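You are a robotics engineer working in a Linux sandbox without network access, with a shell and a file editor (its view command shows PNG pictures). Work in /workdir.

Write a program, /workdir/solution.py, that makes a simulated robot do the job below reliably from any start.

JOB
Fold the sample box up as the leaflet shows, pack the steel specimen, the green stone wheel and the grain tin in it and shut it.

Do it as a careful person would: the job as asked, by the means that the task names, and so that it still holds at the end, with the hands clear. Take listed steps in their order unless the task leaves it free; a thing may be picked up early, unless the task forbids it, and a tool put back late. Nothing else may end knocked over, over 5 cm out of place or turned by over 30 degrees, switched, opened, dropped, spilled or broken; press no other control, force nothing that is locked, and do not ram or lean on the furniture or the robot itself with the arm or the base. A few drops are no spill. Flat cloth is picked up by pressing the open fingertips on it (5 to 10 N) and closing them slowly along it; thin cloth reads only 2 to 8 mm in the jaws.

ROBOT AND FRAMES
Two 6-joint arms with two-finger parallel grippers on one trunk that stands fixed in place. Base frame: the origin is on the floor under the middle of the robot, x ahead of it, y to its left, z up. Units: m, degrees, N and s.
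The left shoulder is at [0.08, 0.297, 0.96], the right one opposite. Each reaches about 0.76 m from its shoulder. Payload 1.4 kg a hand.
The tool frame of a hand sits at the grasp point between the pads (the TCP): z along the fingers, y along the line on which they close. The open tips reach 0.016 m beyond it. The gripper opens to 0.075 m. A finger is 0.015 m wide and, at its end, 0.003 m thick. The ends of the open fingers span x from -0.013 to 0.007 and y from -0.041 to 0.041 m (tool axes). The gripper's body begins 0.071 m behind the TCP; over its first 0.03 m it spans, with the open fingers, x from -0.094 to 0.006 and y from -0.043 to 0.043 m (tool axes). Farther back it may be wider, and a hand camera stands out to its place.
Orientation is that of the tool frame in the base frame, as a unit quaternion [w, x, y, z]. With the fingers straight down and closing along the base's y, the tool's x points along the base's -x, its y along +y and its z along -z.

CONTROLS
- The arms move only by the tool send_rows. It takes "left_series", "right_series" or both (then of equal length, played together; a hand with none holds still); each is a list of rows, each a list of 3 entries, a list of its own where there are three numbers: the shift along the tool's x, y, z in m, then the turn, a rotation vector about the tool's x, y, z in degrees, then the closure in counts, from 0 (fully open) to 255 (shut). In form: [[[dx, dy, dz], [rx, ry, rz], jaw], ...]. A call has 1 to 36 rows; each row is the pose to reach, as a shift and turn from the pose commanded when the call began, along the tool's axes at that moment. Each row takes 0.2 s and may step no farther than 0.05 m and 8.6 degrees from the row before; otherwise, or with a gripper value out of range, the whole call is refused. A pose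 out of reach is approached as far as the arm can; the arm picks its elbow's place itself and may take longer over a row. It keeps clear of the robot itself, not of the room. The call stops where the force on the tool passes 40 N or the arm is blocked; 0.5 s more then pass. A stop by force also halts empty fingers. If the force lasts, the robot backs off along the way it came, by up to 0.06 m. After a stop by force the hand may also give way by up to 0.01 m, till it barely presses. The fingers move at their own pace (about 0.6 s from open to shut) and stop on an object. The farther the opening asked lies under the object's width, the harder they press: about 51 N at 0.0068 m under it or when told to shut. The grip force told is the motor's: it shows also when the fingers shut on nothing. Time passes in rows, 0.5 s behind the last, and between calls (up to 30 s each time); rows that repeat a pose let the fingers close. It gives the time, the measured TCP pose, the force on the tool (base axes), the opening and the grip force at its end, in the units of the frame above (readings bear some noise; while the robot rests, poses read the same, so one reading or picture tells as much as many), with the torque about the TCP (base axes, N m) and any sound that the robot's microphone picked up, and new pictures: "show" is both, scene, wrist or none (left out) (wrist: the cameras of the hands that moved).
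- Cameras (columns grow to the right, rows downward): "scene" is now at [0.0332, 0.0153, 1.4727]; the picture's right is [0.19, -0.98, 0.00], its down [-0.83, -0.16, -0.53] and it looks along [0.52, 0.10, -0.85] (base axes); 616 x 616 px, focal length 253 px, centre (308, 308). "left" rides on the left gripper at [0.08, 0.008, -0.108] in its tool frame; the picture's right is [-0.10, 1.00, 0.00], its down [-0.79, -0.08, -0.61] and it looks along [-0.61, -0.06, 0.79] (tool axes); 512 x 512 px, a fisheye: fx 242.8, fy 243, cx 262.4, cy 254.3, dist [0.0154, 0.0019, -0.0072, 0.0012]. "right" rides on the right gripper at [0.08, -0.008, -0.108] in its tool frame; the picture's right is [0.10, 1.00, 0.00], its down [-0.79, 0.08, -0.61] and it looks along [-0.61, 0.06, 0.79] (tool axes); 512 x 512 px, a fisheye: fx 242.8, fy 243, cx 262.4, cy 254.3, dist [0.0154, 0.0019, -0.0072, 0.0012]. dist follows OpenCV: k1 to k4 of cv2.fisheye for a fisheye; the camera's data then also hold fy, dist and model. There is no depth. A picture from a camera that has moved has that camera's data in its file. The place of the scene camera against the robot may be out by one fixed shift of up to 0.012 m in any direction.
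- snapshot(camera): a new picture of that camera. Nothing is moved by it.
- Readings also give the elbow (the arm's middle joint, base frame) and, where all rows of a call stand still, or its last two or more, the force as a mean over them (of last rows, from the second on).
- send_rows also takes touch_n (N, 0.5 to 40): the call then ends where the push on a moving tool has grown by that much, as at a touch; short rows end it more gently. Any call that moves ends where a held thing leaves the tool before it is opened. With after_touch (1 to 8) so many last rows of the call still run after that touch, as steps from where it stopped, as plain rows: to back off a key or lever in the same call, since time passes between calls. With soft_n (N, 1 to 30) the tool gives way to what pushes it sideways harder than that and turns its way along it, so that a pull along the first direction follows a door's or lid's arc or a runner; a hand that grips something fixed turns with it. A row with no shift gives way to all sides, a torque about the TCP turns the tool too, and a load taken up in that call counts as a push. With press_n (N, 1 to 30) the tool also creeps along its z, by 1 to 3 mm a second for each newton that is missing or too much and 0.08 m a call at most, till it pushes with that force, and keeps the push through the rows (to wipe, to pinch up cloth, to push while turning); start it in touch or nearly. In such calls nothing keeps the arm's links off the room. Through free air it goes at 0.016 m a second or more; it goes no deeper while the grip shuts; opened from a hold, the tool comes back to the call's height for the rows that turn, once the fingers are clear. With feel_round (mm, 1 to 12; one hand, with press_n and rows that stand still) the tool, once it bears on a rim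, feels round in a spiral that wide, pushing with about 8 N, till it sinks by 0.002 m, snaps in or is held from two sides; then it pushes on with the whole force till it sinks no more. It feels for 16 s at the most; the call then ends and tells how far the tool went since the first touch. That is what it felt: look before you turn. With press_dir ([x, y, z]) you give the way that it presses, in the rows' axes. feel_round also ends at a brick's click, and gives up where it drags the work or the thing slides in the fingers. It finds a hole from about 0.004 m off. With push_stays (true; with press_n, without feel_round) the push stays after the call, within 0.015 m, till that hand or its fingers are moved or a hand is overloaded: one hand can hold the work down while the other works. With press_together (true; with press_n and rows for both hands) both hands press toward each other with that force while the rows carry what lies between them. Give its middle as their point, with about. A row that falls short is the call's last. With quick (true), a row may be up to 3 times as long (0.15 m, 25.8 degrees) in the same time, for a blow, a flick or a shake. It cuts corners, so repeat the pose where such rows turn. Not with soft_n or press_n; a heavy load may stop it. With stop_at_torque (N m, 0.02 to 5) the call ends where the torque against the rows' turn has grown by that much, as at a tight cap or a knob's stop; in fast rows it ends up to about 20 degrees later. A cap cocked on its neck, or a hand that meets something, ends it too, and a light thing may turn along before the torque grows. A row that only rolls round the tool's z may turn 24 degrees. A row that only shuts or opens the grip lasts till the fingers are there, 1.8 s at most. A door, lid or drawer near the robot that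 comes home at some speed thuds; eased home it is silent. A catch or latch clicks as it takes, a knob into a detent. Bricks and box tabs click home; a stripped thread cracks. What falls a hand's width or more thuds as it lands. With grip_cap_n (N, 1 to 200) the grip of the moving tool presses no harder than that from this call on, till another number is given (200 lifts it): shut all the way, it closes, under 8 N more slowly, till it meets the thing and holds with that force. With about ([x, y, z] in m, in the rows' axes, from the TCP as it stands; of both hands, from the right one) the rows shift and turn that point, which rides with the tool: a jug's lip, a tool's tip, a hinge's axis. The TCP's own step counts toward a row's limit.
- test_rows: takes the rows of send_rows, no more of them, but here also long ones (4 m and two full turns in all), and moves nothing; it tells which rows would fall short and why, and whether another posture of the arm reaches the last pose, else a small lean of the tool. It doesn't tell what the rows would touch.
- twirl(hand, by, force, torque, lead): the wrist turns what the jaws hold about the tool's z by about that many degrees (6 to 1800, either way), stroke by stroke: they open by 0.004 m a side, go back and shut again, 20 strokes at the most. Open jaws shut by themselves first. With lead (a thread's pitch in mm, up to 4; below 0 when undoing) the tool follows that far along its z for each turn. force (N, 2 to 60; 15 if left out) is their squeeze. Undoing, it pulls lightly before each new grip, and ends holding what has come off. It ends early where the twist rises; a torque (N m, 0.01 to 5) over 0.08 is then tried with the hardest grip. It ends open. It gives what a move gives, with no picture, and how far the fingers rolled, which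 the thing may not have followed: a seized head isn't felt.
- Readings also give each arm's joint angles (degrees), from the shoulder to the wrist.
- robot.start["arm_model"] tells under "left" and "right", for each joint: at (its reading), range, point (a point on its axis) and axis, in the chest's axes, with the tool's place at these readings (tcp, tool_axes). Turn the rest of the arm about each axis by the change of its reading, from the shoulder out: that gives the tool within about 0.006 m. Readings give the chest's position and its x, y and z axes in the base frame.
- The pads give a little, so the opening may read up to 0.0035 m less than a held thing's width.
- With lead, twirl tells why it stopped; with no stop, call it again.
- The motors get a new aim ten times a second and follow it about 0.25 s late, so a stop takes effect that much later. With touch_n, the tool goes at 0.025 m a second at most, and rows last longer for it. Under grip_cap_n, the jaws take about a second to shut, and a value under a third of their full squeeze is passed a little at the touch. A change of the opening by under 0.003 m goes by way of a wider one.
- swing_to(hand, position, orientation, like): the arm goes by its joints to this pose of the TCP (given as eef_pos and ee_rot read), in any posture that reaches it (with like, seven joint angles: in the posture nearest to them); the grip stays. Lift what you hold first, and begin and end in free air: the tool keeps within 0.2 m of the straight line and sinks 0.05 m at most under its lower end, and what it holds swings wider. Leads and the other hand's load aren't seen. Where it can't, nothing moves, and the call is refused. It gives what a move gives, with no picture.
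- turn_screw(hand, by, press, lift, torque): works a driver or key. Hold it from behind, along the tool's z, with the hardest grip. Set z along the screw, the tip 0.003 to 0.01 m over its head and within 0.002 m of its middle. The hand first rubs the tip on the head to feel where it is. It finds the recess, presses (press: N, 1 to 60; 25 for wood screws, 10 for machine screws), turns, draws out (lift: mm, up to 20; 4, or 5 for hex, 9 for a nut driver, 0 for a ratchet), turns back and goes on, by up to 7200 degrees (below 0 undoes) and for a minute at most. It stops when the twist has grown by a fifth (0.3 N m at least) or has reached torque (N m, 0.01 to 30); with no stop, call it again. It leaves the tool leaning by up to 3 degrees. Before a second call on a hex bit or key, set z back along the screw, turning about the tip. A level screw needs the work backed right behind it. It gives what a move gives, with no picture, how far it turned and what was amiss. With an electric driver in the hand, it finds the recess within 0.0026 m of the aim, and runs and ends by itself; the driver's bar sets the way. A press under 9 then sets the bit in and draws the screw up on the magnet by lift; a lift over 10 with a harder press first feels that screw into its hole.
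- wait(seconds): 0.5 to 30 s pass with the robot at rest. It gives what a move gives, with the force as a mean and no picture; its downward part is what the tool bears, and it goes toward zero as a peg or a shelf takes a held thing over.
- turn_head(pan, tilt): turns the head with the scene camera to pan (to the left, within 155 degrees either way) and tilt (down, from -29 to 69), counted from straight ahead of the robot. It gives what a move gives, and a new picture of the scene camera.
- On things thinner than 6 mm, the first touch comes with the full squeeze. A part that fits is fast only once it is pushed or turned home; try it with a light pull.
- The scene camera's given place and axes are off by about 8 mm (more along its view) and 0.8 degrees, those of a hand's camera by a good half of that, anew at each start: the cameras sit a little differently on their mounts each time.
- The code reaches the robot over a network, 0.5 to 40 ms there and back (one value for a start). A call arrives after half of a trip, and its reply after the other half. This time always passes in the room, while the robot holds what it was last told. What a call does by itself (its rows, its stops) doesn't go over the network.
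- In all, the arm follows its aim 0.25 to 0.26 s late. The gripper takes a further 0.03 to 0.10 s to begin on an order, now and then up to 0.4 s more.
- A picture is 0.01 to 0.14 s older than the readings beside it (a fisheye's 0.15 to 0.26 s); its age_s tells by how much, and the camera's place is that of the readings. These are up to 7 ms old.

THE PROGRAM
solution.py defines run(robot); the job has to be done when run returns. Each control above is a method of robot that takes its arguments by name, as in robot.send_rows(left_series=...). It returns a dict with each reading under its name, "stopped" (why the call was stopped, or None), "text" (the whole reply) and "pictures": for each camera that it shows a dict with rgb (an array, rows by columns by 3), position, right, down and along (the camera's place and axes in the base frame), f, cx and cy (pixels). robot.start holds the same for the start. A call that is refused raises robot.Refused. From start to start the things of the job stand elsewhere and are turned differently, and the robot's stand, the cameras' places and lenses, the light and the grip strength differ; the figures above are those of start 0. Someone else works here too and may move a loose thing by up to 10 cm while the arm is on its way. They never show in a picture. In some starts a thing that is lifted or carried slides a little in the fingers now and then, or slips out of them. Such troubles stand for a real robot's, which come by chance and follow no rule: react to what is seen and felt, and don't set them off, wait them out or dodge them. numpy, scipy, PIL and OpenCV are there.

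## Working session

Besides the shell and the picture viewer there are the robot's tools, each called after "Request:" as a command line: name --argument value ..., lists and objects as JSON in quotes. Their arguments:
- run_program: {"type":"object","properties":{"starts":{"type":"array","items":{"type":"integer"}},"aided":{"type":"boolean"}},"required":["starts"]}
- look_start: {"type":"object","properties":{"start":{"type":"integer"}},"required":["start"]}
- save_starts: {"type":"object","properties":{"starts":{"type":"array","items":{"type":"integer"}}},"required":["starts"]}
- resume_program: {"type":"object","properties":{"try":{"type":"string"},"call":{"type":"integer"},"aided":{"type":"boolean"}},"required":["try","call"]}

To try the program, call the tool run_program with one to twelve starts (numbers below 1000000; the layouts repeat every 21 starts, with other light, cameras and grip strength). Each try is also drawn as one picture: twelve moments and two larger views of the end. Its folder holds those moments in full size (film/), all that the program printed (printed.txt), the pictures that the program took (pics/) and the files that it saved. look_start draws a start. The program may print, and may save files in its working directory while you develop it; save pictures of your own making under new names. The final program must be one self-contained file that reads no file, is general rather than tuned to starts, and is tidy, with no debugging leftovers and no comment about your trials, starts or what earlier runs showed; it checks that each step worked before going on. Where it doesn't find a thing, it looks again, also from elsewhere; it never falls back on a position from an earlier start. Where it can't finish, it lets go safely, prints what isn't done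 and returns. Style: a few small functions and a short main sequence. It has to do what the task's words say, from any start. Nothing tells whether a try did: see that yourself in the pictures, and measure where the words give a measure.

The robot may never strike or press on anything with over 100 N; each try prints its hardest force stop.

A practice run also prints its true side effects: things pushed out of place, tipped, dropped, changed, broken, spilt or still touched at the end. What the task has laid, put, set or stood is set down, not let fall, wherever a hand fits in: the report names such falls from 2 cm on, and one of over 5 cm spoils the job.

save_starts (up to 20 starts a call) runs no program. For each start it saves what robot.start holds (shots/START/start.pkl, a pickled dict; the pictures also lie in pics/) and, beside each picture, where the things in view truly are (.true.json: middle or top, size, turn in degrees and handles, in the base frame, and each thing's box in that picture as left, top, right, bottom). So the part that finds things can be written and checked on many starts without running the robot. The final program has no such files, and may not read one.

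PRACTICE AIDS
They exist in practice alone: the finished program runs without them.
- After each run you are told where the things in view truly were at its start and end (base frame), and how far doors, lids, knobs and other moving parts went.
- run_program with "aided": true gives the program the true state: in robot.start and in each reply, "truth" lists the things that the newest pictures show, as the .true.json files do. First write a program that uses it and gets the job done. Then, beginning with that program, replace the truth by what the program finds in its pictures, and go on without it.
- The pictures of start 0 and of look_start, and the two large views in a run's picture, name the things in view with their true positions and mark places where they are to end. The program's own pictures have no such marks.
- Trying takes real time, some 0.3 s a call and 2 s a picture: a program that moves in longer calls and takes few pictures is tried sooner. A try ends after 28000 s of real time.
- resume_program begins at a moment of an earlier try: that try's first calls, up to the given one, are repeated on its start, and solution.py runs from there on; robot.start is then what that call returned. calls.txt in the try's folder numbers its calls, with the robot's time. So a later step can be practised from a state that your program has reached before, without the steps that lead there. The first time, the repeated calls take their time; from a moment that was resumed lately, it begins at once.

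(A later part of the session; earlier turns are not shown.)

```bash
cd /workdir/w/src; cat d_job.py
```

```text
# ---------------------------------------------------------------- where to work

class Room:
    def __init__(self, edge, leaflet, end):
        self.edge, self.leaflet, self.end = edge, leaflet, end

    def to_leaflet(self, points):
        height = points[..., 2] - TABLE
        return np.where(height > 0.32, 1.0, self.leaflet + 0.3 * height - points[..., 0])


PARKED = {FRONT: finger(0.30, -0.40, 0.95, camera=180), BACK: finger(0.30, 0.40, 0.95, camera=180)}
ENOUGH = 22
CORNER = (0.007, -SPAN / 2, TIP)     # of the front hand's trailing finger


class Job(Tracker):
    def __init__(self, rig, room, box):
        super().__init__(rig, box)
        self.room = room
        self.handle = None        # pose of the front hand in the box frame while it holds the box
        self.weight = 7           # newtons with which it then presses down

    def lookouts(self, hand, count):
        """Unlike poses from which a hand's camera sees much of the flat blank."""
        rng, n = np.random.default_rng(0), 2500
        middle = place(self.box, (0, 0.06, 0))
        poses = finger(*rng.uniform((0.25, middle[1] - 0.3, 0.82, 0, 0, 0),
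                                    (0.5, middle[1] + 0.3, 0.9, 50, 360, 360), (n, 6)).T)
        rim = apply(inv(poses @ shift(0.08, 0, -0.108) @ spin("y", -25)), apply(self.box, corners({})))
        good = ((rim[..., 2] > 0.7 * norm(rim, axis=-1)) & (norm(rim, axis=-1) < 0.4)).mean(-1)
        good[slack(hand, poses, self.room, SPAN, PARKED[OTHER[hand]]) < 25] = 0
        poses = poses[np.argsort(-good)[:120]]
        q = joints(hand, poses)[0] * (1, 1, 1, 1, 1, 0.5)
        chosen = [0]
        while len(chosen) < count:
            chosen.append(np.argmax(norm(q[:, None] - q[chosen], axis=-1).min(1)))
        return poses[sorted(chosen, key=lambda i: q[i, 5])]

    def calibrate(self, hand):
        """Learns the errors of an arm's joints from views of the blank."""
        fits = 0
        for pose in self.lookouts(hand, 5):
            self.rig.travel({hand: pose}, {hand: SPAN}, rest=1)
            fits += self.look(hand) is not None
        self.rig.travel({hand: PARKED[hand]})
        if fits < 2:
            raise Trouble("the blank could not be measured")

    def station(self, poses, near=None, openings=None):
        """A pose for the box on the table from which the hands can take pairs of poses
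        (front hand, back hand; box frame), and not far from where it is."""
        near = self.box if near is None else near
        x, y, yaw = (g.ravel() for g in np.meshgrid(
            np.arange(0.26, 0.5, 0.015), np.arange(-0.28, 0.22, 0.03), np.arange(-35, 50, 7.0)))
        boxes = on_table(*(np.r_[g, now] for g, now in ((x, near[0, 3]), (y, near[1, 3]), (yaw, yaw_of(near)))))
        rim = apply(boxes, corners(self.folds))
        score = 1000 * np.min([self.room.to_leaflet(rim).min(-1), self.room.end - rim[..., 1].max(-1) + 0.03,
                               place(boxes, (0, 0.04, 0))[:, 0] - self.room.edge - 0.02], 0)
        for front, back, *rest in poses:
            solid = not rest or rest[0]
            live = score > 0
            A = None if front is None else boxes[live] @ front
            for hand, T, other in ((FRONT, A, None), (BACK, None if back is None else boxes[live] @ back, A)):
                if T is not None:
                    score[live] = np.minimum(score[live], slack(hand, T, self.room, other=other if solid else None,
                                                                solid=solid))
        cost = 40 * norm(place(boxes) - place(near), axis=-1) + 0.1 * abs(yaw_of(boxes) - yaw_of(near))
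        best = np.argmax(np.minimum(score, ENOUGH) - cost)
        log("station", place(boxes[best])[:2], yaw_of(boxes[best]).round(), "slack", score[best].round())
        if score[best] <= 0:
            raise Trouble("no room to work on the box")
        return boxes[best]

    # ------------------------------------------------------------ holding the box

    def off_box(self, T, opening=0.0):
        """How many millimetres the wedge of a hand's fingers keeps from the box's raised edges."""
        rim = apply(all_panels(self.folds)[RIM_PANEL], RIM_POINT[:, None])[:, 0]
        x, y, z = np.moveaxis(apply(inv(T) @ self.box, rim[rim[:, 2] > 0.012]), -1, 0)
        up = TIP - z
        faces = [x - 0.007, -up, (-x - 0.013 - 0.85 * up) / 1.31, (abs(y) - opening / 2 - 0.003 - 0.32 * up) / 1.05]
        return 1000 * (np.max(faces, 0).min(-1, initial=1) - CARD / 2)

    def hold_pose(self, x, y, z, busy):
        """A way for the back hand's shut fingers to press on a point of the box, clear of the front hand."""
        lean, toward, camera = (g.ravel() for g in np.meshgrid((0, 10, 20, 30, 38), range(0, 360, 30), range(0, 360, 30)))
        ways = self.box @ finger(x, y, z, lean, toward, camera)
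        score = np.min([slack(BACK, shift(z=up) @ ways, self.room, other=self.box @ T)
                        for T in busy for up in (0, 0.06)]
                       + [self.off_box(ways) + 12, slack(BACK, pushing(BACK, ways, -14 * Z), None, solid=False) + 8], 0)
        best = np.argmax(np.minimum(score, 35) - 0.1 * lean - 0.02 * abs(joints(BACK, ways)[0][:, 5]))
        log("hold", lean[best], toward[best], camera[best], "slack", score[best].round())
        return ways[best]

    def press(self, hand, T, force, tip=(0, 0, TIP)):
        """Command for a pose and a force that are given in the box frame."""
        return pushing(hand, self.box @ T, self.box[:3, :3] @ force, tip)

    def holding(self, box):
        """Command of the front hand that keeps the box down on the table at a pose."""
        return pushing(FRONT, box @ self.handle, -self.weight * Z)

    def carry(self, goal, back=None, end=None):
        """Slides the box to a goal, its front a little off the table."""
        way = [shift(z=0.01) @ between(self.box, goal, s) @ self.handle for s in np.linspace(0, 1, 4)]
        paths = {FRONT: [*way, self.holding(goal) if end is None else end]}
        if back is not None:
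            paths[BACK] = self.rig.arch(BACK, back, 5)
        self.rig.move(paths, step=0.035, turn=8)
        self.follow()

    def follow(self):
        self.lies_at(self.rig.pose(FRONT) @ inv(self.handle))

    def look_held(self, loose):
        """Looks at the box that the front hand holds on the table, and learns how it is held."""
        found = self.look(BACK, loose)
        if found:
            self.handle = planar(inv(self.box) @ self.rig.pose(FRONT) @ inv(self.handle)) @ self.handle
        return found

    def blade(self, y, z, lean, push=0.0, lift=0.0, cock=0.0):
        """The front hand's trailing finger at a point; cocked, one corner is both lowest and foremost."""
        T = shift(-0.005, y, z) @ spin("z", -15 * cock) @ spin("y", -8 * cock) @ finger(0, 0, 0, lean)
        return self.press(FRONT, T @ shift(-CORNER[0], -CORNER[1]), (0, push, lift), CORNER)

    def lift_edge(self, angles, push=5.0):
        """Presses a corner of the finger against the inner wall's cut edge and takes that through some angles."""
        rig, blade, edge, tip = self.rig, self.blade, -0.171, CORNER

        def raised(angle):
            c, s, spring = np.cos(np.radians(angle)), np.sin(np.radians(angle)), min(1.2, angle / 10)
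            return blade(edge + 0.091 * (1 - c), floor + 0.091 * s, 12, push * c + spring * s, spring * c - push * s, 1)

        rig.go(FRONT, blade(edge - 0.01, 0.012, 12, cock=1), blade(edge - 0.009, 0, 12, 0, -3, 1), step=0.02)
        floor = place(inv(self.box) @ rig.pose(FRONT), CORNER)[2]
        rig.go(FRONT, blade(edge, floor, 12, 3, -3.5, 1), blade(edge, floor, 12, push + 1.5, -3.5, 1), step=0.008)
        self.note("push", FRONT, tip)
        rig.go(FRONT, *map(raised, angles), step=0.012)
        self.note("top", FRONT, tip)
        last = min(angles[-1], 14)
        rig.go(FRONT, *map(raised, np.linspace(angles[-1], last, 4)), blade(edge - 0.015, 0.0016 * last, 12, cock=1), step=0.012)
        self.note("off", FRONT, tip)

    def bend_up(self):
        """A small lift leaves the inner wall just off the table, so that the finger catches it for a big one."""
        self.lift_edge([6])
        self.lift_edge([6, 12, 18, 24, 30, 36])
        self.rig.go(FRONT, self.blade(-0.196, 0.025, 50), rest=1)
        self.loosen(0.003, 1)
        self.look(FRONT, {"front wall": 4, "wall top": 2, "inner wall": 2})
        return panel("far tab", self.folds)[2, 3] > 0.009

    def take_handle(self):
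        """Gets a finger under the flat inner wall, and pinches it."""
        rig, blade, edge, tip = self.rig, self.blade, -0.171, CORNER
        hold = self.hold_pose(0, 0.05, CARD, [finger(0, -0.06, 0.04, 15), finger(0, -0.12, 0.03, 55)])
        rig.travel({BACK: shift(z=0.05) @ hold, FRONT: blade(edge - 0.025, 0.05, 12, cock=1)}, {BACK: 0, FRONT: SPAN})
        rig.go(BACK, hold, pushing(BACK, hold, -14 * Z), step=0.02)
        self.loosen(0.002, 0.5)
        self.look(FRONT)
        if not any(self.bend_up() for _ in range(5)):
            raise Trouble("the inner wall does not come up")
        rig.go(FRONT, blade(edge - 0.012, 0.01, 50), blade(edge - 0.01, 0.002, 50, 0, -1.5), step=0.01)
        floor = place(inv(self.box) @ rig.pose(FRONT), CORNER)[2]
        self.note("down", FRONT, tip)
        rig.go(FRONT, blade(edge - 0.008, floor + 0.001, 50), blade(edge + 0.018, floor + 0.002, 54, 0.5), step=0.007)
        self.note("under", FRONT, tip)
        self.folds.update({"front wall": 1, "wall top": 8, "inner wall": 26})
        self.handle = panel("inner wall", self.folds) @ pinch(-0.012, 0.018, -8, 1)
        rig.go(FRONT, self.box @ shift(z=-0.002) @ self.handle @ shift(y=SPAN / 2 - 0.003), step=0.012)
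        self.note("in", FRONT, tip)
        rig.go(FRONT, self.box @ self.handle, jaw=0, step=0.013, rest=1)
        rig.go(FRONT, pushing(FRONT, self.box @ self.handle, -15 * Z), rest=1)
        self.note("press", FRONT)
        rig.go(FRONT, self.holding(self.box), rest=1)
        self.note("pinch", FRONT)
        if rig.read(FRONT, "width") < 0.001:
            raise Trouble("the inner wall is not in the fingers")
        self.handle = planar(inv(self.box) @ rig.pose(FRONT) @ inv(self.handle)) @ self.handle
        rig.go(BACK, hold, shift(z=0.08) @ hold)
        self.note("free", FRONT)

    # ------------------------------------------------------------ folding

    def at(self, name, grip, angle=None):
        """Pose of a hand that grips a panel which is folded to an angle, in the box frame."""
        return panel(name, self.folds if angle is None else {**self.folds, name: angle}) @ grip

    def scoop(self, name, grip, first, deeper=0.0):
        """Open jaws round a panel, turned so that their closing folds it to a first angle."""
        T, tips = self.at(name, grip, first), (0, 0, TIP)
        return shift(*(place(self.at(name, shift(y=-deeper) @ grip), tips) - place(T, tips))) @ T

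    def check_pinch(self, hand, name):
        self.note("pinch", hand)
        if self.rig.read(hand, "width") < 0.001:
            raise Trouble(f"the {name} is not in the fingers")

    def crease(self, name, grip, utmost, loose=()):
        """Turns a pinched panel far over, holds it there so that it stays up, and lets it go."""
        rig, rest_angle = self.rig, 85
        def way(start, end, count):
            return [self.box @ self.at(name, grip, angle) for angle in np.linspace(start, end, count + 1)[1:]]
        rig.go(BACK, *(shift(z=-0.004) @ T for T in way(self.folds[name], utmost, 6)), turn=8)
        self.note("stop", BACK)
        rig.wait(5)
        self.note("held", BACK)
        rig.go(BACK, *way(utmost, rest_angle, 4), turn=8)
        self.folds[name] = rest_angle
        rig.go(BACK, rig.aim(BACK), rig.aim(BACK), rig.aim(BACK) @ shift(z=-0.05), jaw=0.025)
        self.note("free", BACK)
        self.follow()
        self.folds.update(loose)
        self.look_held(dict.fromkeys([name, *loose], 9))

    def raise_panel(self, name, grip, lift, hang, sag):
        """Lifts the box so that the back hand can pinch a panel that lies flat, and folds that up.
        While the front hand is lifted by one transform, the box hangs at another, its creases sagging."""
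        rig, first, flat = self.rig, 56, dict(self.folds)
        end_poses = [(self.handle, self.at(name, grip, a), a <= 140) for a in (90, 120, 140, 152)]
        end_poses += [(None, self.at(name, grip, 85) @ shift(z=-0.05))]
        self.folds.update(sag)
        scoop = self.scoop(name, grip, first, 0.013)
        far_off = hang @ scoop @ shift(z=-0.05)
        begin = self.station([(lift @ self.handle, T) for T in (far_off, hang @ scoop, hang @ self.at(name, grip, first))])
        end = self.station(end_poses, begin)
        rig.travel({BACK: shift(z=0.06) @ begin @ far_off}, {BACK: 0.07})
        self.carry(begin, begin @ far_off, begin @ lift @ self.handle)
        self.box = begin @ hang
        self.loosen(0.005, 2, 0.006, 2)
        self.look(BACK, dict.fromkeys(sag, 3))
        scoop = self.box @ self.scoop(name, grip, first, 0.013)
        rig.go(BACK, scoop @ shift(z=-0.04), scoop, step=0.02)
        self.note("gape", BACK)
        rig.go(BACK, self.box @ self.at(name, grip, first), jaw=0, step=0.007, rest=1)
        self.check_pinch(BACK, name)
        hung, goal = self.box, end @ planar(inv(begin @ hang) @ self.box)
        self.folds = flat
        shares = (0.33, 0.67, 1)
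        rig.move({FRONT: [*(between(begin @ lift, end, s) @ self.handle for s in shares[:-1]), self.holding(end)],
                  BACK: [between(hung, goal, s) @ self.at(name, grip, first + (75 - first) * s) for s in shares]})
        self.lies_at(goal)
        self.note("down", BACK)
        self.folds[name] = 75

    def fold_side(self, name):
        s = 1 if name.startswith("far") else -1
        lift = shift(y=0.29) @ spin("x", -10) @ shift(y=-0.29)
        sag = {"back wall": 4, "lid": 4, "front wall": 10, "wall top": 5, "inner wall": 17}
        grip = pinch(0.022 * s, 0.03, 26 * s, -s)
        self.raise_panel(name, grip, lift, shift(z=0.04) @ spin("x", -13), sag)
        self.crease(name, grip, 152, {name.replace("side", end + " ear"): -10 for end in ("front", "back")})

    def flatten_front(self):
        """Holds the inner wall lower and harder, so that the wall's top lies flat under the ears."""
        hinge = FLAT["inner wall"]
        self.handle, self.weight = hinge @ spin("x", -10) @ inv(hinge) @ self.handle, 14
        self.folds.update({"front wall": 0.1, "wall top": 2, "inner wall": 23})
        self.rig.go(FRONT, self.holding(self.box), rest=1)
        self.note("flat", FRONT)

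    def fold_ear(self, name):
        rig = self.rig
        up = 1 if name in ("far front ear", "near back ear") else -1
        slant, first = {"far front ear": (90, 30), "near front ear": (96, 10),
                        "far back ear": (85, 10), "near back ear": (85, 10)}[name]
        grip = pinch(up * -0.002, 0.033, up * slant, 1 if "front" in name else -1)
        above = self.scoop(name, grip, first) @ shift(z=-0.04)
        goal = self.station([(self.handle, self.at(name, grip, a)) for a in (first, 50, 100, 143)]
                            + [(self.handle, T) for T in (above, self.at(name, grip, 85) @ shift(z=-0.04))])
        rig.go(BACK, shift(z=0.02) @ rig.aim(BACK))
        self.carry(goal, shift(z=0.015) @ goal @ above)
        rig.go(BACK, goal @ above, jaw=0.045)
        self.look_held({name: 6, SHEET[name][0]: 3})
        rig.go(BACK, self.box @ self.scoop(name, grip, first), step=0.02)
        self.note("gape", BACK)
        rig.go(BACK, self.box @ self.at(name, grip, first), jaw=0, step=0.008, rest=2)
        self.check_pinch(BACK, name)
        rig.go(BACK, *(shift(z=0.008) @ self.box @ self.at(name, grip, a) for a in (first, 40)), turn=5)
        self.note("over", BACK)
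        self.folds[name] = 40
        self.crease(name, grip, 143)

    def wall(self, angles):
        """Frame of the inner wall for angles of the three front creases."""
        return panel("inner wall", dict(zip(("front wall", "wall top", "inner wall"), angles)))

    def raise_front(self):
        """While the back hand presses on the base, the front hand stands the front wall up."""
        rig = self.rig
        grip = inv(self.wall((0, 2, 23))) @ self.handle
        up = [(0, 2, 21), (20, 3, 17), (38, 4, 15), (56, 4, 15)]
        busy = [self.wall(a) @ grip for a in up[3:]] + [finger(0, y, z) for y, z in ((-0.06, 0.03),)] + [finger(0, y, z, 54) for y, z in ((-0.115, 0.065), (-0.05, 0.06))]
        goal = self.station([(T, finger(0, 0.025, CARD, 30, -40, 210)) for T in busy] + [(self.handle, finger(0, 0.04, -0.02, 45, -40, 210), False)])
        rig.go(BACK, shift(z=0.02) @ rig.aim(BACK))
        before, self.box = self.box, goal
        hold = self.hold_pose(0, 0.025, CARD, busy)
        self.box = before
        self.carry(goal, shift(z=0.07) @ hold)
        self.look_held({})
        hold = self.box @ inv(goal) @ hold
        rig.go(BACK, shift(z=0.06) @ hold, jaw=0)
        rig.go(BACK, hold, pushing(BACK, hold, -14 * Z), step=0.02)
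        self.hold = hold
        self.note("hold", BACK)
        def lifted(angles, force):
            return self.press(FRONT, self.wall(angles) @ grip, force * panel("front wall", {"front wall": angles[0]})[:3, 2])
        for a, f in zip(up, (0, 2.2, 2.8, 3.4)):
            rig.go(FRONT, lifted(a, f), turn=8)
            self.note("up", FRONT)
        rig.wait(3)
        rig.go(FRONT, lifted((44, 2, 14), 1.5), lifted((31, 1, 14), 0))
        self.note("back", FRONT)
        rig.go(FRONT, rig.aim(FRONT), rig.aim(FRONT), rig.aim(FRONT) @ shift(z=-0.045), jaw=0.025)
        self.note("free", FRONT)
        self.folds.update({"front wall": 30, "wall top": 1, "inner wall": 14})

    def rolling(self, angles, reach, lean, opening):
        """The hand with its upper fingertip so far out on the inner wall."""
        return finger(*place(self.wall(angles), (0, reach, -CARD / 2)), lean) @ shift(y=-opening / 2)

    def roll(self, *steps):
        for angles, reach, lean, opening, push, down in steps:
            opening /= 1000
            T = self.rolling(angles, reach / 1000, lean, opening)
            self.rig.go(FRONT, self.press(FRONT, T, (0, push, -down), (0, opening / 2, TIP)), jaw=opening, step=0.012, turn=5, rest=1)
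            self.note("roll", FRONT, (0, opening / 2, TIP))

    def square_sides(self):
        """The back hand presses on the tips of both back ears and draws them together."""
        rig = self.rig
        def on_ears(z):
            return finger(0, 0.073, z, 25, 270, 90) @ shift(0.003)
        rig.go(BACK, self.hold, shift(z=0.09) @ self.hold)
        log(slack(BACK, self.box @ on_ears(np.array([0.045, 0.08])), self.room, SPAN, rig.pose(FRONT)))
        rig.travel({BACK: self.box @ on_ears(0.075)}, {BACK: SPAN})
        rig.go(BACK, self.box @ on_ears(0.05), self.press(BACK, on_ears(0.047), -3 * Z), step=0.012)
        self.note("ears", BACK)
        rig.go(BACK, *(self.press(BACK, on_ears(z), -f * Z) for z, f in ((0.045, 6), (0.042, 10))), jaw=(0.069, 0.063), rest=2)
        self.note("drawn", BACK)

    def roll_over(self):
        rig = self.rig
        rig.go(FRONT, self.box @ shift(z=0.02) @ self.rolling((32, 1, 14), 0.035, 76, 0.025) @ shift(z=-0.05), rest=1)
        self.loosen(0.002, 1)
        self.look(FRONT, {"front wall": 5, "wall top": 2, "inner wall": 6})
        F, I = self.folds["front wall"], self.folds["inner wall"]
        rig.go(FRONT, self.box @ self.rolling((F, 1, I), 0.018, 76, 0.02) @ shift(z=-0.04), jaw=0.02)
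        self.roll(((F, 1, I), 18, 76, 20, 0, 0), ((52, 4, I + 3), 18, 76, 30, 2.1, -0.7), ((72, 5, I + 4), 18, 76, 40, 3, 0.2),
                  ((90, 6, I + 5), 18, 74, 46, 4, 1.5), ((90, 22, I + 14), 18, 68, 46, 7, 6), ((90, 45, I + 13), 18, 58, 43, 3.5, 7),
                  ((87, 50, I + 11), 18, 54, 42, 0, 6))
        self.square_sides()
        self.roll(((89, 70, I + 11), 18, 50, 38, 0, 7), ((90, 92, I + 10), 20, 40, 34, 0, 7),
                  ((90, 90, 35), 32, 20, 38, 1, 5), ((90, 90, 60), 33, 6, 26, 2.5, 4), ((90, 90, 80), 33, 0, 16, 2.5, 3))
        rig.go(FRONT, self.press(FRONT, finger(0, -0.068, 0.017), (0, 1, -3)), jaw=0, step=0.004, rest=3)
        self.note("shut", FRONT)
        rig.wait(2)
        self.note("wait", FRONT)

    def seat(self):
        rig = self.rig
        def jaws(lean, opening):
            return self.press(FRONT, finger(0, -0.072 + opening / 2, 0.012, lean), (0, 1, -2))
        rig.go(FRONT, jaws(-4, 0.032), jaw=0.032, rest=2)
        self.note("relax", FRONT)
        for lean, opening in ((-8, 0.022), (-4, 0.015), (0, 0.01), (2, 0.0)):
            rig.go(FRONT, jaws(lean, opening + 0.002), jaw=opening, rest=3)
            self.note("close", FRONT)
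        rig.picture(FRONT)
        rig.go(FRONT, self.box @ finger(0, -0.066, 0.015), jaw=0.03, rest=2)
        self.note("open", FRONT)
        rig.go(FRONT, self.box @ finger(0, -0.066, 0.08), rest=2)
        self.note("up", FRONT)
```

```bash
cd /workdir/w/src; cat c_see.py z_dev.py y_main.py; cat ../mk.sh ../o.sh
```

```text
# ---------------------------------------------------------------- pictures

class View:
    """A picture, with the pose of its camera (x right, y down, z along the view)."""

    def __init__(self, shot):
        self.shot, self.pose = shot, np.eye(4)
        self.pose[:3] = np.c_[shot["right"], shot["down"], shot["along"], shot["position"]]
        self.rgb = cv2.GaussianBlur(shot["rgb"].astype(np.float32), (0, 0), 0.7)
        r, g, b = np.moveaxis(self.rgb, -1, 0) + 4
        self.card = np.clip(np.minimum(((r - b) / (r + b) - 0.06) / 0.08, (r / g - 0.95) / 0.08), 0, 1)
        self.card *= np.clip((r - 40) / 20, 0, 1)
        self.clear = (1 - self.card) * np.clip((g - 45) / 20, 0, 1)
        self.shade = np.log(r)

    def project(self, points):
        """Pixels of points that are given in the camera's frame."""
        s = self.shot
        radius = np.hypot(points[..., 0], points[..., 1]) + 1e-9
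        angle = np.arctan2(radius, points[..., 2])
        if s.get("model") == "fisheye":
            spread = angle * np.polyval([*s["dist"][::-1], 1], np.minimum(angle, 1.4) ** 2)
        else:
            spread = np.tan(np.minimum(angle, 1.4))
        return points[..., :2] * (spread / radius)[..., None] * (s["f"], s.get("fy", s["f"])) + (s["cx"], s["cy"])

    def sample(self, image, pixels):
        return cv2.remap(image, pixels.astype(np.float32), None, cv2.INTER_LINEAR)


def outline_points(spacing=0.005):
    """Points along the outline of every panel: its number, place, outward normal, and whether on a hinge."""
    found = []
    for number, name in enumerate(PANELS):
        ring = np.array([(u, v, 0) for u, v in SHEET[name][3]]) / 1000
        for a, b in zip(ring, np.roll(ring, -1, 0)):
            count = int(norm(b - a) / spacing + 0.3)
            found += [(number, a + (b - a) * (i + 0.5) / count, np.cross(b - a, Z) / norm(b - a)) for i in range(count)]
    return [np.array(column) for column in zip(*found)]


def first_hit(frames, points):
    """For rays from the origin through points: at what multiple of the point they first meet a panel."""
    nearest = np.full(len(points), np.inf)
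    for name, F in zip(PANELS, frames):
        along = place(F) @ F[:3, 2] / (points @ F[:3, 2] + 1e-12)
        local = (points * along[:, None] - place(F)) @ F[:3, :2] * 1000
        ring = np.array(SHEET[name][3], float)
        sides, to_point = np.roll(ring, -1, 0) - ring, local[:, None] - ring
        inside = (sides[:, 0] * to_point[..., 1] >= sides[:, 1] * to_point[..., 0]).all(1)
        nearest = np.where(inside & (along > 0), np.minimum(nearest, along), nearest)
    return nearest


RIM_PANEL, RIM_POINT, RIM_NORMAL = outline_points()


def visible_edges(view, frames, hands):
    """The outline points that can be seen, for panel frames and the hands' balls in the camera's
    frame: their panels, places on these, pixels, normals in the picture, and which lie against card."""
    F = frames[RIM_PANEL]
    middle, out, face = (F[:, :3, :3] @ RIM_POINT[..., None])[..., 0] + place(F), \
        (F[:, :3, :3] @ RIM_NORMAL[..., None])[..., 0], F[:, :3, 2]
    across = np.cross(np.cross(out, face), middle)
    across *= np.sign((across * out).sum(1))[:, None] / norm(across, axis=1)[:, None]
    lip = np.sign((across * face).sum(1))[:, None] * CARD / 2
    points, reach = middle + lip * face, norm(middle, axis=1)
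    pixels = view.project(points)
    tangent = view.project(points + 1e-4 * np.cross(out, face)) - pixels
    normal = tangent[:, ::-1] * (1, -1) / (norm(tangent, axis=1)[:, None] + 1e-12)
    normal *= np.sign((normal * (view.project(points + 1e-4 * across) - pixels)).sum(1))[:, None]
    beyond = np.minimum(*(first_hit(frames, points + across * (k * reach[:, None])) for k in (0.006, 0.02)))
    centres, radii = hands
    ahead = np.clip(points @ centres.T / reach[:, None] ** 2, 0, 1)
    seen = (norm(ahead[..., None] * points[:, None] - centres, axis=-1) > radii).all(1)
    seen &= (first_hit(frames, middle) > 1 - 0.004 / reach) & (beyond > 1 + 0.008 / reach)
    seen &= (points[:, 2] > 0.42 * reach) & (abs(pixels - len(view.rgb) / 2) < len(view.rgb) / 2 - 6).all(1)
    return RIM_PANEL[seen], (RIM_POINT + lip * Z)[seen], pixels[seen], normal[seen], np.isfinite(beyond[seen])


def edge_profiles(view, pixels, normal, on_card, steps):
    """How much the picture looks like the expected edge, at steps along the normals."""
    line = pixels[:, None] + steps[:, None] * normal[:, None]
    def at(image, *offsets):
        return np.mean([view.sample(image, line + offset * normal[:, None]) for offset in offsets], 0)
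    inner = at(view.card, -1, -2.5)
    outer = inner * (1 - at(view.card, 1, 2)) * np.clip(2 * at(view.clear, 2.5, 4.5), 0, 1)
    step = np.clip((abs(at(view.shade, 1) - at(view.shade, -1)) - 0.03) / 0.12, 0, 1)
    profiles = np.where(on_card[:, None], 0.6 * step * inner * at(view.card, 3, 5), outer)
    return profiles ** 2


def fit(view, scene, mean, covariance, hands):
    """Adjusts parameters so that the model's edges meet the picture's. scene(parameters) gives the
    panels' frames in the camera's frame. Returns them, their covariance, and the share of each
    panel's edges that was found."""
    rng, state, prior = np.random.default_rng(0), mean.copy(), inv(covariance)
    for reach, starts in ((48, 40), (14, 8), (6, 1), (4, 1)):
        frames = scene(state)
        panels, points, pixels, normal, on_card = visible_edges(view, frames, hands)
        if len(points) < 12:
            return mean, covariance, np.zeros((2, len(PANELS)))
        nudged = scene(state + 1e-5 * np.eye(len(state)))[:, panels]
        moved = view.project((nudged[..., :3, :3] @ points[..., None])[..., 0] + place(nudged))
        J = ((moved - pixels) * normal).sum(-1).T / 1e-5
        steps = np.arange(-reach, reach + 0.1, 1.0 if reach > 10 else 0.5)
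        profiles = edge_profiles(view, pixels, normal, on_card, steps)
        guesses = rng.multivariate_normal(0 * mean, covariance * (reach / 48) ** 2, starts)
        guesses[0] = 0
        for width in np.geomspace(reach / 3, 1.2, 8):
            near = profiles * np.exp(-0.5 * ((steps - (guesses @ J.T)[..., None]) / width) ** 2)
            mass = near.sum(-1) * (steps[1] - steps[0])
            weight = mass / (mass + 0.4) / (3 + width) ** 2
            target = near @ steps / (near.sum(-1) + 1e-9)
            information = prior + J.T * weight[:, None] @ J
            guesses = np.linalg.solve(information, ((weight * target) @ J + prior @ (mean - state))[..., None])[..., 0]
        off = state + guesses - mean
        best = np.argmax((mass / (mass + 0.4)).sum(1) - ((off @ prior) * off).sum(1))
        state = state + guesses[best]
    inner, outer = (pixels + (J @ guesses[best] + offset)[:, None] * normal for offset in (-3, 3))
    found = mass[best] > 0.2
    missed = (view.sample(view.clear, inner[None])[0] > 0.5) | (~on_card & (view.sample(view.card, outer[None])[0] > 0.5))
    return state, inv(information[best]), [np.bincount(panels, which, len(PANELS)) for which in (found, missed & ~found)]


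def apex(view, guess):
    """Pixel of the dark fingertip near a guess."""
    patch = cv2.resize(cv2.getRectSubPix(view.rgb.max(-1), (61, 61), tuple(map(float, guess))), None, fx=4, fy=4)
    dark = (patch <= np.percentile(patch, (3, 55)).mean()).astype(np.uint8)
    _, labels, stats, _ = cv2.connectedComponentsWithStats(cv2.morphologyEx(dark, cv2.MORPH_OPEN, np.ones((7, 7))))
    rows, columns = np.nonzero(labels == 1 + np.argmax(np.r_[stats[1:, 4], 0]))
    return guess + (np.array([columns[rows < rows[0] + 8].mean(), rows[0]]) - 121.5) / 4 if len(rows) else guess + 99


def mount_error(view, tool):
    """How far a hand camera sits off its given place, told by the open fingertips; None if unclear."""
    tips = apply(inv(view.pose) @ tool, [(0.005, -0.04, TIP), (0.005, 0.04, TIP)])
    seen = np.array([apex(view, guess) for guess in view.project(tips)])
    found = least_squares(lambda error: (view.project(tips - error / 1000) - seen).ravel(), np.zeros(3))
    return found.x / 1000 if abs(found.fun).max() < 1.2 and norm(found.x) < 20 else None


class Tracker:
    """Keeps the box's pose and folds, and the errors of the arms, up to date from the hand cameras."""

    def __init__(self, rig, box):
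        self.rig, self.box, self.folds = rig, box, dict.fromkeys(CREASES, 0.0)
        self.errors = np.zeros((2, 6))
        self.mounts = {hand: [] for hand in OTHER}
        self.doubt = np.diag(np.r_[[2.5] * 12, 0.012, 0.012, 1e-4, 1e-3, 1e-3, 0.04] ** 2)

    def loosen(self, slide, yaw, lift=0.0, tilt=0.0):
        """Allows for the box having moved by about so much."""
        spread = np.r_[slide, slide, lift, np.radians([tilt, tilt, yaw])]
        self.doubt[12:, 12:] += np.diag(spread ** 2)

    def lies_at(self, box, slide=0.005, yaw=2):
        """Notes that the box lies on the table at about this pose."""
        self.box = shift(z=TABLE) @ planar(box)
        self.doubt[14:17] = self.doubt[:, 14:17] = 0
        self.loosen(slide, yaw, 0.0007, 0.2)

    def camera(self, hand, view):
        """Pose of a hand's camera in its tool frame."""
        error = np.median(self.mounts[hand], 0) if self.mounts[hand] else np.zeros(3)
        return inv(self.rig.reading(hand)) @ view.pose @ shift(*error)

    def look(self, hand, loose=None):
        """Takes a picture with a hand and fits the model to it; loose tells by about how many degrees
        creases may be off. Returns the share of each panel's edges found, or None if the fit fails."""
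        rig, view, arm = self.rig, View(self.rig.picture(hand)), list(OTHER).index(hand)
        error = mount_error(view, rig.reading(hand)) if rig.read(hand, "width") > SPAN - 0.001 else None
        if error is not None:
            self.mounts[hand].append(error)
        mount, q = self.camera(hand, view), joints(hand, rig.reading(hand))[0]
        folds = np.array([self.folds[name] for name in CREASES])

        def camera(p):
            return links(hand, q + p[..., 6 * arm:6 * arm + 6] + p[..., 18:24])[-1] @ mount

        def scene(p):
            box = self.box @ twist(p[..., 12:15], p[..., 15:18])
            return (inv(camera(p)) @ box)[..., None, :, :] @ all_panels(dict(zip(CREASES, p[..., 24:].T)))

        mean = np.r_[self.errors.ravel(), np.zeros(12), folds]
        spread = [0.3] * 6 + [(loose or {}).get(name, 2.0 if self.folds[name] else 0.2) for name in CREASES]
        own, other = (balls(h, rig.pose(h), rig.read(h, "width")) for h in (hand, OTHER[hand]))
        hands = (apply(inv(rig.pose(hand) @ mount), np.r_[own[0][:12], own[0][15:25], other[0]]),
                 np.r_[own[1][:12], own[1][15:25], other[1]])
        p, covariance, (found, missed) = fit(view, scene, mean, block_diag(self.doubt, np.diag(spread) ** 2), hands)
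        self.debug(hand, view, scene, mean, p, hands, found, missed)
        if found.sum() < 25 or found.sum() < 2.5 * missed.sum():
            return None
        self.errors, self.doubt = p[:12].reshape(2, 6), covariance[:18, :18]
        rig.errors = dict(zip(OTHER, self.errors))
        rig.errors[hand] = rig.errors[hand] + p[18:24]
        self.box = self.box @ twist(p[12:15], p[15:18])
        self.folds = {name: angle if self.folds[name] or name in (loose or {}) else 0.0
                      for name, angle in zip(CREASES, p[24:])}
        return dict(zip(PANELS, found / (found + missed + 2)))


# ---------------------------------------------------------------- development only
import pickle, glob, os, builtins, traceback, copy
np.set_printoptions(suppress=True, precision=3, linewidth=200)
_out = open('out.txt', 'w')
def log(*a): builtins.print(*a, file=_out, flush=True)
TRUTH = {}; SEEN = {}
SHORT = {'far side':'S','near side':'s','far front ear':'Ef','near front ear':'ef','far back ear':'Eb','near back ear':'eb','front wall':'F','wall top':'T','inner wall':'I','back wall':'B','lid':'lid','flap':'flap','far wing':'W','near wing':'w'}
class Spy:
    def __init__(s, robot): s._r = robot; s.start = robot.start; s.Refused = robot.Refused; s.n = 0; s.absorb(robot.start)
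    def absorb(s, r):
        for t in r.get('truth', []) or []: TRUTH[t['name']] = t
        for k, v in r.items():
            if 'sound' in k or 'heard' in k: log('   SOUND', k, v)
    def __getattr__(s, name):
        def f(**k):
            r = getattr(s._r, name)(**k); s.n += 1; s.absorb(r); return r
        return f
def true_box(rig):
    t = TRUTH['sample box']; return rig.glass @ on_table(t['centre'][0], t['centre'][1], t['yaw']) @ rig.glass @ (spin('z', 180) if rig.glass[1, 1] < 0 else np.eye(4))
def true_folds(rig):
    far, near = ('right', 'left') if rig.glass[1, 1] > 0 else ('left', 'right')
    names = {n: 'sample box ' + n.replace('far', far).replace('near', near).replace('wing', 'lid wing').replace('flap', 'lid flap') for n in SHORT}
    return {n: TRUTH[k]['now'] for n, k in names.items() if k in TRUTH}
LAST = {}
def truth_text(self):
    if 'sample box' not in TRUTH: return ''
    t = TRUTH['sample box']; D = inv(self.box) @ self.__dict__.get('bias', np.eye(4)) @ true_box(self.rig)
    s = " box(%d %d) y%d z%d t%s " % (*(place(D)[:2] * 1000).round(), round(yaw_of(D)), round((t['centre'][2] - 0.741) * 1000), t['tilt'])
    for n, a in true_folds(self.rig).items():
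        if abs(a - LAST.get(n, 0)) > 0.8 + 0.02 * abs(a): s += f"{SHORT[n]}={a:.0f} "; LAST[n] = a
    return s
def note(self, tag, hand, tip=(0, 0, TIP)):
    rig = self.rig
    log(f"{tag:6s} t={rig.reply['t']:.0f} {hand[0]} (%d %d %.1f) F(%.1f %.1f %.1f) w={rig.read(hand, 'width') * 1000:.1f} g={rig.read(hand, 'grip_force'):.0f}" % (*(place(inv(self.box) @ rig.pose(hand), tip) * 1000).round(1), *(rig.force(hand) @ self.box[:3, :3])) + truth_text(self))
Job.note = note
def debug(self, hand, view, scene, mean, p, hands, found, missed):
    img = view.shot['rgb'].copy()
    for q, cols in ((mean, ((255, 255, 0),) * 2), (p, ((255, 0, 0), (0, 0, 255)))):
        _, _, px, _, oc = visible_edges(view, scene(q), hands)
        for x, o in zip(px, oc): cv2.circle(img, (int(x[0] * 8 + .5), int(x[1] * 8 + .5)), 7, cols[int(o)], -1, cv2.LINE_AA, 3)
    tag = f"{self.rig.robot.n:03d}"
    cv2.imwrite(f"fit_{tag}.jpg", img[..., ::-1])
    pickle.dump(dict(shot=view.shot, hand=hand, job={k: v for k, v in self.__dict__.items() if k not in ('rig', 'room')}, rig={k: v for k, v in self.rig.__dict__.items() if k != 'robot'}, truth=TRUTH, loose=self.last_loose), open(f'look_{tag}.pkl', 'wb'))
    tf = true_folds(self.rig)
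    self.said = f"look{tag} {hand[0]} {found.sum():.0f}/{missed.sum():.0f} d(%d %d %d|%.0f %.0f %.0f) " % (*(p[12:15] * 1000).round(), *np.degrees(p[15:18])) + ' '.join(f"{SHORT[n]}:{a:.0f}/{tf.get(n, np.nan):.0f}" for n, a in zip(CREASES, p[24:]) if n in (self.last_loose or {}) or abs(a - tf.get(n, a)) > 4)
Tracker.debug = debug
_look = Tracker.look
def dev_look(self, hand, loose=None, *a, **k):
    self.last_loose = loose
    if not getattr(self.rig.robot._r, 'real', True):
        if 'front wall' in (loose or {}) and not self.folds['front wall']: self.folds['front wall'] = 8
        self.rig.picture(hand); return dict.fromkeys(PANELS, 1.0)
    r = _look(self, hand, loose, *a, **k)
    log(self.said + ('' if r is not None else ' FAILED') + truth_text(self))
    return r
Tracker.look = dev_look
def staged(robot, begin, stages):
    spy = Spy(robot); rig = Rig(spy); first = 0
    try:
        if robot.start['t'] > 0:
            for f in sorted(glob.glob('/workdir/runs/*/stage_*.pkl'), key=os.path.getmtime)[::-1]:
                c = pickle.load(open(f, 'rb'))
                if abs(c['t'] - robot.start['t']) < 0.06 and np.allclose(c['pos'], robot.start['left_eef_pos'], atol=0.001): break
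            else: raise SystemExit('no checkpoint')
            first = [n for n, _ in stages].index(c['name']); spy.n = c['n']; rig.__dict__.update(c['rig']); TRUTH.update({**c['truth'], **TRUTH})
            job = Job(rig, Room.__new__(Room), None); job.room.__dict__.update(c['room']); job.__dict__.update(c['job'])
        else: job = begin(rig)
        for name, f in stages[first:]:
            if getattr(robot, 'real', True): rig.wait(0.5)
            pickle.dump(dict(name=name, n=spy.n, t=rig.reply['t'], pos=rig.reply['left_eef_pos'], truth=TRUTH, room=job.room.__dict__, rig={k: v for k, v in rig.__dict__.items() if k not in ('robot', 'reply')}, job={k: v for k, v in job.__dict__.items() if k not in ('rig', 'room')}), open(f'stage_{spy.n:03d}.pkl', 'wb'))
            log(f'==== {name} (call {spy.n})'); f(job)
    except Trouble as e:
        log('TROUBLE', e, [l.split(', ', 1)[1] for l in traceback.format_exc().splitlines() if l.startswith('  File')][2:]); rig.picture('scene')
    except Exception:
        log(traceback.format_exc())
def begin(rig):
    t = TRUTH['sample box']
    if abs(t['yaw']) > 90: rig.mirror()
    box = true_box(rig); x = box[0, 3]
    rig.travel(PARKED)
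    log('box', place(box), yaw_of(box))
    return Job(rig, Room(x - 0.2, x + 0.2, 0.44), box)
def calib(job):
    job.calibrate(FRONT); job.calibrate(BACK)
    job.bias = job.box @ inv(true_box(job.rig)); log('errors', job.errors.round(1).tolist(), [len(m) for m in job.mounts.values()])
STAGES = [('calib', calib), ('handle', lambda j: j.take_handle())]
STAGES += [(n, lambda j, n=n: j.fold_side(n)) for n in ('far side', 'near side')]
STAGES += [(n, lambda j, n=n: j.fold_ear(n)) for n in ('near back ear', 'far back ear')]
STAGES += [('set', lambda j: j.flatten_front())]
STAGES += [(n, lambda j, n=n: j.fold_ear(n)) for n in ('near front ear', 'far front ear')]
STAGES += [('end', lambda j: j.raise_front()), ('roll', lambda j: j.roll_over())]
STAGES += [('seat', lambda j: j.seat())]
STAGES += [('end2', lambda j: j.rig.picture('scene'))]
def run(robot): staged(robot, begin, STAGES)
#!/bin/bash
cd /workdir/w/src; cat a_geo.py b_rig.py $(ls c_*.py 2>/dev/null) d_job.py z_dev.py y_main.py ${1:+../x/$1.py} > /workdir/solution.py
#!/bin/bash
for d in $(ls -d /workdir/runs/* | tail -${1:-1}); do echo "## $d"; cat $d/out.txt | cut -c1-${2:-200}; done
```

Request:
resume_program --try "054_start18" --call 164 --aided true

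```text
start 18: the program ran to its end; ended at 281 s after 5 calls; force stops 0; side effects: sample box front is still touched; sample box inner is still touched; sample box right back ear is still touched; sample box left back ear is still touched; picture: runs/056_start18/film.png
truly, at the start (base frame, m): sample box middle [0.359, 0.009, 0.741], turned 5.0 degrees; steel specimen middle [0.538, -0.221, 0.75], turned 108.0 degrees; sample box inside top [0.359, 0.011, 0.743], turned 5.0 degrees; green stone wheel middle [0.395, -0.275, 0.749], turned 56.0 degrees; grain tin middle [0.439, 0.456, 0.749], turned 141.0 degrees; sample box inner wall middle [0.372, -0.14, 0.741], turned to 0.0 degrees (shut 90.0, open 0.0); sample box lid middle [0.344, 0.195, 0.741], turned to 0.0 degrees (shut 90.0, open 0.0); sample box wall top middle [0.37, -0.113, 0.741], turned to -0.0 degrees (shut 90.0, open 0.0); sample box back wall middle [0.352, 0.105, 0.741], turned to -0.0 degrees (shut 90.0, open 0.0); sample box front wall middle [0.367, -0.086, 0.741], turned to -0.0 degrees (shut 90.0, open 0.0); sample box right lid wing middle [0.439, 0.206, 0.741], turned to 0.0 degrees (shut 90.0, open 0.0); sample box right back ear middle [0.457, 0.113, 0.741], turned to 0.0 degrees (shut 90.0, open 0.0); sample box left lid wing middle [0.249, 0.19, 0.741], turned to 0.0 degrees (shut 90.0, open 0.0); sample box lid flap middle [0.337, 0.281, 0.741], turned to 0.0 degrees (shut 90.0, open 0.0); sample box left front ear middle [0.262, -0.096, 0.741], turned to -0.0 degrees (shut 90.0, open 0.0); sample box left back ear middle [0.246, 0.096, 0.741], turned to 0.0 degrees (shut 90.0, open 0.0)
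truly, at the end (base frame, m): sample box middle [0.365, 0.117, 0.741], turned -6.0 degrees; steel specimen middle [0.538, -0.221, 0.75], turned 108.0 degrees; sample box inside top [0.365, 0.118, 0.743], turned -6.0 degrees; green stone wheel middle [0.394, -0.276, 0.749], turned 56.0 degrees; grain tin middle [0.439, 0.456, 0.749], turned 141.0 degrees; sample box inner wall middle [0.359, 0.062, 0.768], turned to 67.0 degrees (shut 90.0, open 0.0); sample box wall top middle [0.358, 0.048, 0.79], turned to 89.0 degrees (shut 90.0, open 0.0); sample box front wall middle [0.358, 0.045, 0.766], turned to 89.1 degrees (shut 90.0, open 0.0); sample box left front ear middle [0.306, 0.054, 0.766], turned to 89.6 degrees (shut 90.0, open 0.0); sample box back wall middle [0.375, 0.212, 0.742], turned to 0.1 degrees (shut 90.0, open 0.0); sample box right back ear middle [0.427, 0.18, 0.766], turned to 86.9 degrees (shut 90.0, open 0.0); sample box left back ear middle [0.318, 0.192, 0.766], turned to 85.5 degrees (shut 90.0, open 0.0); sample box left side middle [0.284, 0.125, 0.766], turned to 89.5 degrees (shut 90.0, open 0.0); sample box right side middle [0.446, 0.108, 0.766], turned to 89.6 degrees (shut 90.0, open 0.0); sample box lid middle [0.385, 0.302, 0.742], turned to -0.1 degrees (shut 90.0, open 0.0); sample box right lid wing middle [0.479, 0.295, 0.742], turned to 0.5 degrees (shut 90.0, open 0.0)
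truly, parts that move: sample box inner wall turns from 90 (shut) to 0 (open) degrees: 0 at the start, 0 to 67.4 on the way, 67 at the end; sample box lid turns from 90 (shut) to 0 (open) degrees: 0 at the start, -0.1 to 0 on the way, -0.1 at the end; sample box wall top turns from 90 (shut) to 0 (open) degrees: -0 at the start, -0 to 96.2 on the way, 89 at the end; sample box back wall turns from 90 (shut) to 0 (open) degrees: -0 at the start, -0 to 0.3 on the way, 0.1 at the end; sample box front wall turns from 90 (shut) to 0 (open) degrees: -0 at the start, -0 to 90.7 on the way, 89.1 at the end; sample box right lid wing turns from 90 (shut) to 0 (open) degrees: 0 at the start, 0 to 0.5 on the way, 0.5 at the end; sample box right back ear turns from 90 (shut) to 0 (open) degrees: 0 at the start, 0 to 86.9 on the way, 86.9 at the end; sample box left lid wing turns from 90 (shut) to 0 (open) degrees: 0 at the start, 0 to 0 on the way, 0 at the end
```

```bash
cd /workdir; w/o.sh 1; cat runs/054_start18/out.txt | cut -c1-200
```

```text
## /workdir/runs/056_start18
==== seat (call 165)
relax  t=280 r (1 -49 13.8) F(-0.2 -1.9 2.5) w=32.5 g=2 box(2 6) y0 z0 t0 S=90 s=91 Ef=90 ef=90 Eb=84 eb=82 F=89 T=96 I=53 
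    stopped in row 3 (right hand): the held thing left the tool; the commanded pose is now the []
    row 1 (row 1: the arm would meet the other arm; short by 0.014 m and 3.0 degrees) ['right hand out of reach, approached as far as the arm can: row 1 (row 1: the arm would meet the other arm; short
TROUBLE row 1 (row 1: the arm would meet the other arm; short by 0.014 m and 3.0 degrees) ['line 908, in seat', 'line 313, in go', 'line 279, in move', 'line 309, in send']
==== roll (call 141)
look143 r 177/9 d(-2 -1 0|-0 -0 -1) F:31/31 T:1/1 I:14/12 box(1 2) y0 z0 t0 S=84 s=82 Ef=82 ef=82 Eb=83 eb=83 F=31 I=12 
roll   t=249 r (0 -134 42.0) F(0.2 -1.0 0.7) w=20.1 g=0 box(1 2) y0 z0 t0 
roll   t=251 r (0 -112 60.2) F(-0.3 -0.5 -1.7) w=30.0 g=0 box(1 2) y0 z0 t0 F=52 T=2 I=13 
roll   t=252 r (0 -89 71.2) F(0.2 -2.8 0.4) w=40.0 g=0 box(1 2) y0 z0 t0 Ef=86 ef=85 F=70 T=4 I=15 
roll   t=253 r (0 -63 74.8) F(0.4 -2.4 2.1) w=46.2 g=1 box(1 2) y0 z0 t0 Ef=90 ef=90 F=90 
roll   t=254 r (0 -55 69.4) F(0.7 -2.9 5.8) w=46.8 g=2 box(1 2) y0 z0 t0 Ef=105 ef=102 T=13 I=24 
roll   t=255 r (0 -49 63.0) F(0.5 -2.8 6.8) w=43.9 g=2 box(1 2) y0 z0 t0 Ef=110 ef=107 F=93 T=30 I=26 
roll   t=256 r (0 -52 63.2) F(0.2 0.0 6.1) w=42.9 g=3 box(1 2) y0 z0 t0 Ef=99 ef=97 I=25 
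[37.279 37.285]
ears   t=264 l (0 75 43.5) F(1.0 0.7 0.4) w=74.5 g=0 box(1 2) y0 z0 t0 
drawn  t=265 l (-2 80 37.8) F(0.9 0.7 7.2) w=62.2 g=0 box(1 2) y0 z0 t0 s=85 Ef=95 Eb=79 eb=78 
roll   t=266 r (0 -49 54.5) F(-0.0 -0.4 6.6) w=38.5 g=2 box(1 2) y0 z0 t0 ef=94 T=56 
roll   t=267 r (0 -47 41.6) F(-0.5 -0.3 5.8) w=34.8 g=2 box(1 2) y0 z0 t0 S=90 s=90 T=92 
roll   t=269 r (1 -34 32.7) F(0.1 0.5 3.5) w=38.0 g=1 box(1 2) y0 z0 t0 Ef=91 T=97 
    stopped in row 3 (right hand): the held thing left the tool; the commanded pose is now the []
roll   t=270 r (1 -42 23.3) F(-0.5 -2.6 5.3) w=23.7 g=3 box(1 4) y0 z0 t0 ef=90 F=90 I=52 
roll   t=272 r (1 -47 22.3) F(-0.0 -3.1 4.2) w=18.9 g=31 box(1 5) y0 z0 t0 Eb=82 eb=81 I=61 
shut   t=274 r (2 -55 22.3) F(0.0 -1.1 5.0) w=18.1 g=50 box(2 6) y0 z1 t0 I=63 
wait   t=276 r (2 -55 22.3) F(0.8 -0.8 4.6) w=18.1 g=50 box(2 6) y0 z1 t0 
==== seat (call 164)
slack  t=278 r (2 -57 25.4) F(0.6 -0.9 3.0) w=17.2 g=46 box(2 6) y0 z2 t1 Eb=85 T=90 I=72 B=1 
open   t=280 r (1 -61 26.3) F(2.6 1.4 2.0) w=30.3 g=1 box(1 -4) y0 z0 t0 Eb=81 F=87 T=86 I=55 B=-0 
==== end2 (call 167)
```

```bash
cd /workdir; ls runs/056_start18 runs/056_start18/pics runs/056_start18/film; cat runs/056_start18/stop.txt | head -50 | cut -c1-400
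```

```text
runs/056_start18:
calls.txt
film
film.png
out.txt
pics
printed.txt
solution.py
stage_165.pkl
stop.txt

runs/056_start18/film:
00_274s.png
01_274s.png
02_274s.png
03_281s.png
04_281s.png
05_281s.png
06_281s.png
07_281s.png
08_281s.png
09_281s.png
10_281s.png
11_281s.png

runs/056_start18/pics:
208_scene.json
208_scene.png
t: 280.6
left_eef_pos: [0.3756, 0.1956, 0.7956]
left_ee_rot: [0.131, 0.724, 0.668, -0.113]
left_ft_force: [0.4, -0.2, 0.6]
left_mean force: [0.08, 0.53, 1.34]
left_ft_torque: [0.0, 0.01, -0.01]
left_width: 0.0628
left_grip_force: 0.1
left_joint angles: [16.0, 22.7, 0.0, 121.3, 29.6, 71.1, -77.5]
left_elbow: [0.1775, 0.2673, 1.2037]
right_eef_pos: [0.349, 0.0749, 0.7794]
right_ee_rot: [0.037, 0.037, 0.998, -0.019]
right_ft_force: [-1.7, -3.3, 0.9]
right_mean force: [-2.82, -4.82, 4.16]
right_ft_torque: [0.15, -0.02, -0.01]
right_width: 0.0315
right_grip_force: 0.1
right_joint angles: [49.7, 61.1, 0.0, 57.5, 60.4, 94.7, 53.9]
right_elbow: [0.2221, -0.1075, 1.086]
right joints allow a turn about the tool's z of: [60.0, 0.0]
chest position: [0.0001, -0.0, 0.9599]
chest axes: [[1.0, 0.0, 0.0], [0.0, 1.0, 0.0], [0.0, 0.0, 1.0]]
head pan, tilt: [7.8, 63.3]
stopped in row 3 (right hand): the held thing left the tool; the commanded pose is now the measured one
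t: 281.4
left_eef_pos: [0.3756, 0.1958, 0.7956]
left_ee_rot: [0.131, 0.724, 0.668, -0.113]
left_ft_force: [0.5, -0.6, 1.3]
left_ft_torque: [-0.02, 0.01, 0.01]
left_width: 0.0623
left_grip_force: 0.0
left_joint angles: [16.0, 22.7, 0.0, 121.3, 29.6, 71.1, -77.5]
left_elbow: [0.1775, 0.2673, 1.2037]
right_eef_pos: [0.3496, 0.0739, 0.781]
right_ee_rot: [0.039, 0.037, 0.998, -0.021]
right_ft_force: [3.3, 2.2, 1.1]
right_ft_torque: [0.04, 0.06, 0.02]
right_width: 0.0254
right_grip_force: 1.8
right_joint angles: [49.7, 60.8, 0.0, 57.8, 60.4, 95.0, 53.8]
right_elbow: [0.2203, -0.1077, 1.0911]
right hand out of reach, approached as far as the arm can: row 1 (row 1: the arm would meet the other arm; short by 0.014 m and 3.0 degrees)
right joints allow a turn about the tool's z of: [60.0, 0.0]
chest position: [0.0001, -0.0, 0.9599]
chest axes: [[1.0, 0.0, 0.0], [0.0, 1.0, 0.0], [0.0, 0.0, 1.0]]
head pan, tilt: [7.8, 63.3]
```

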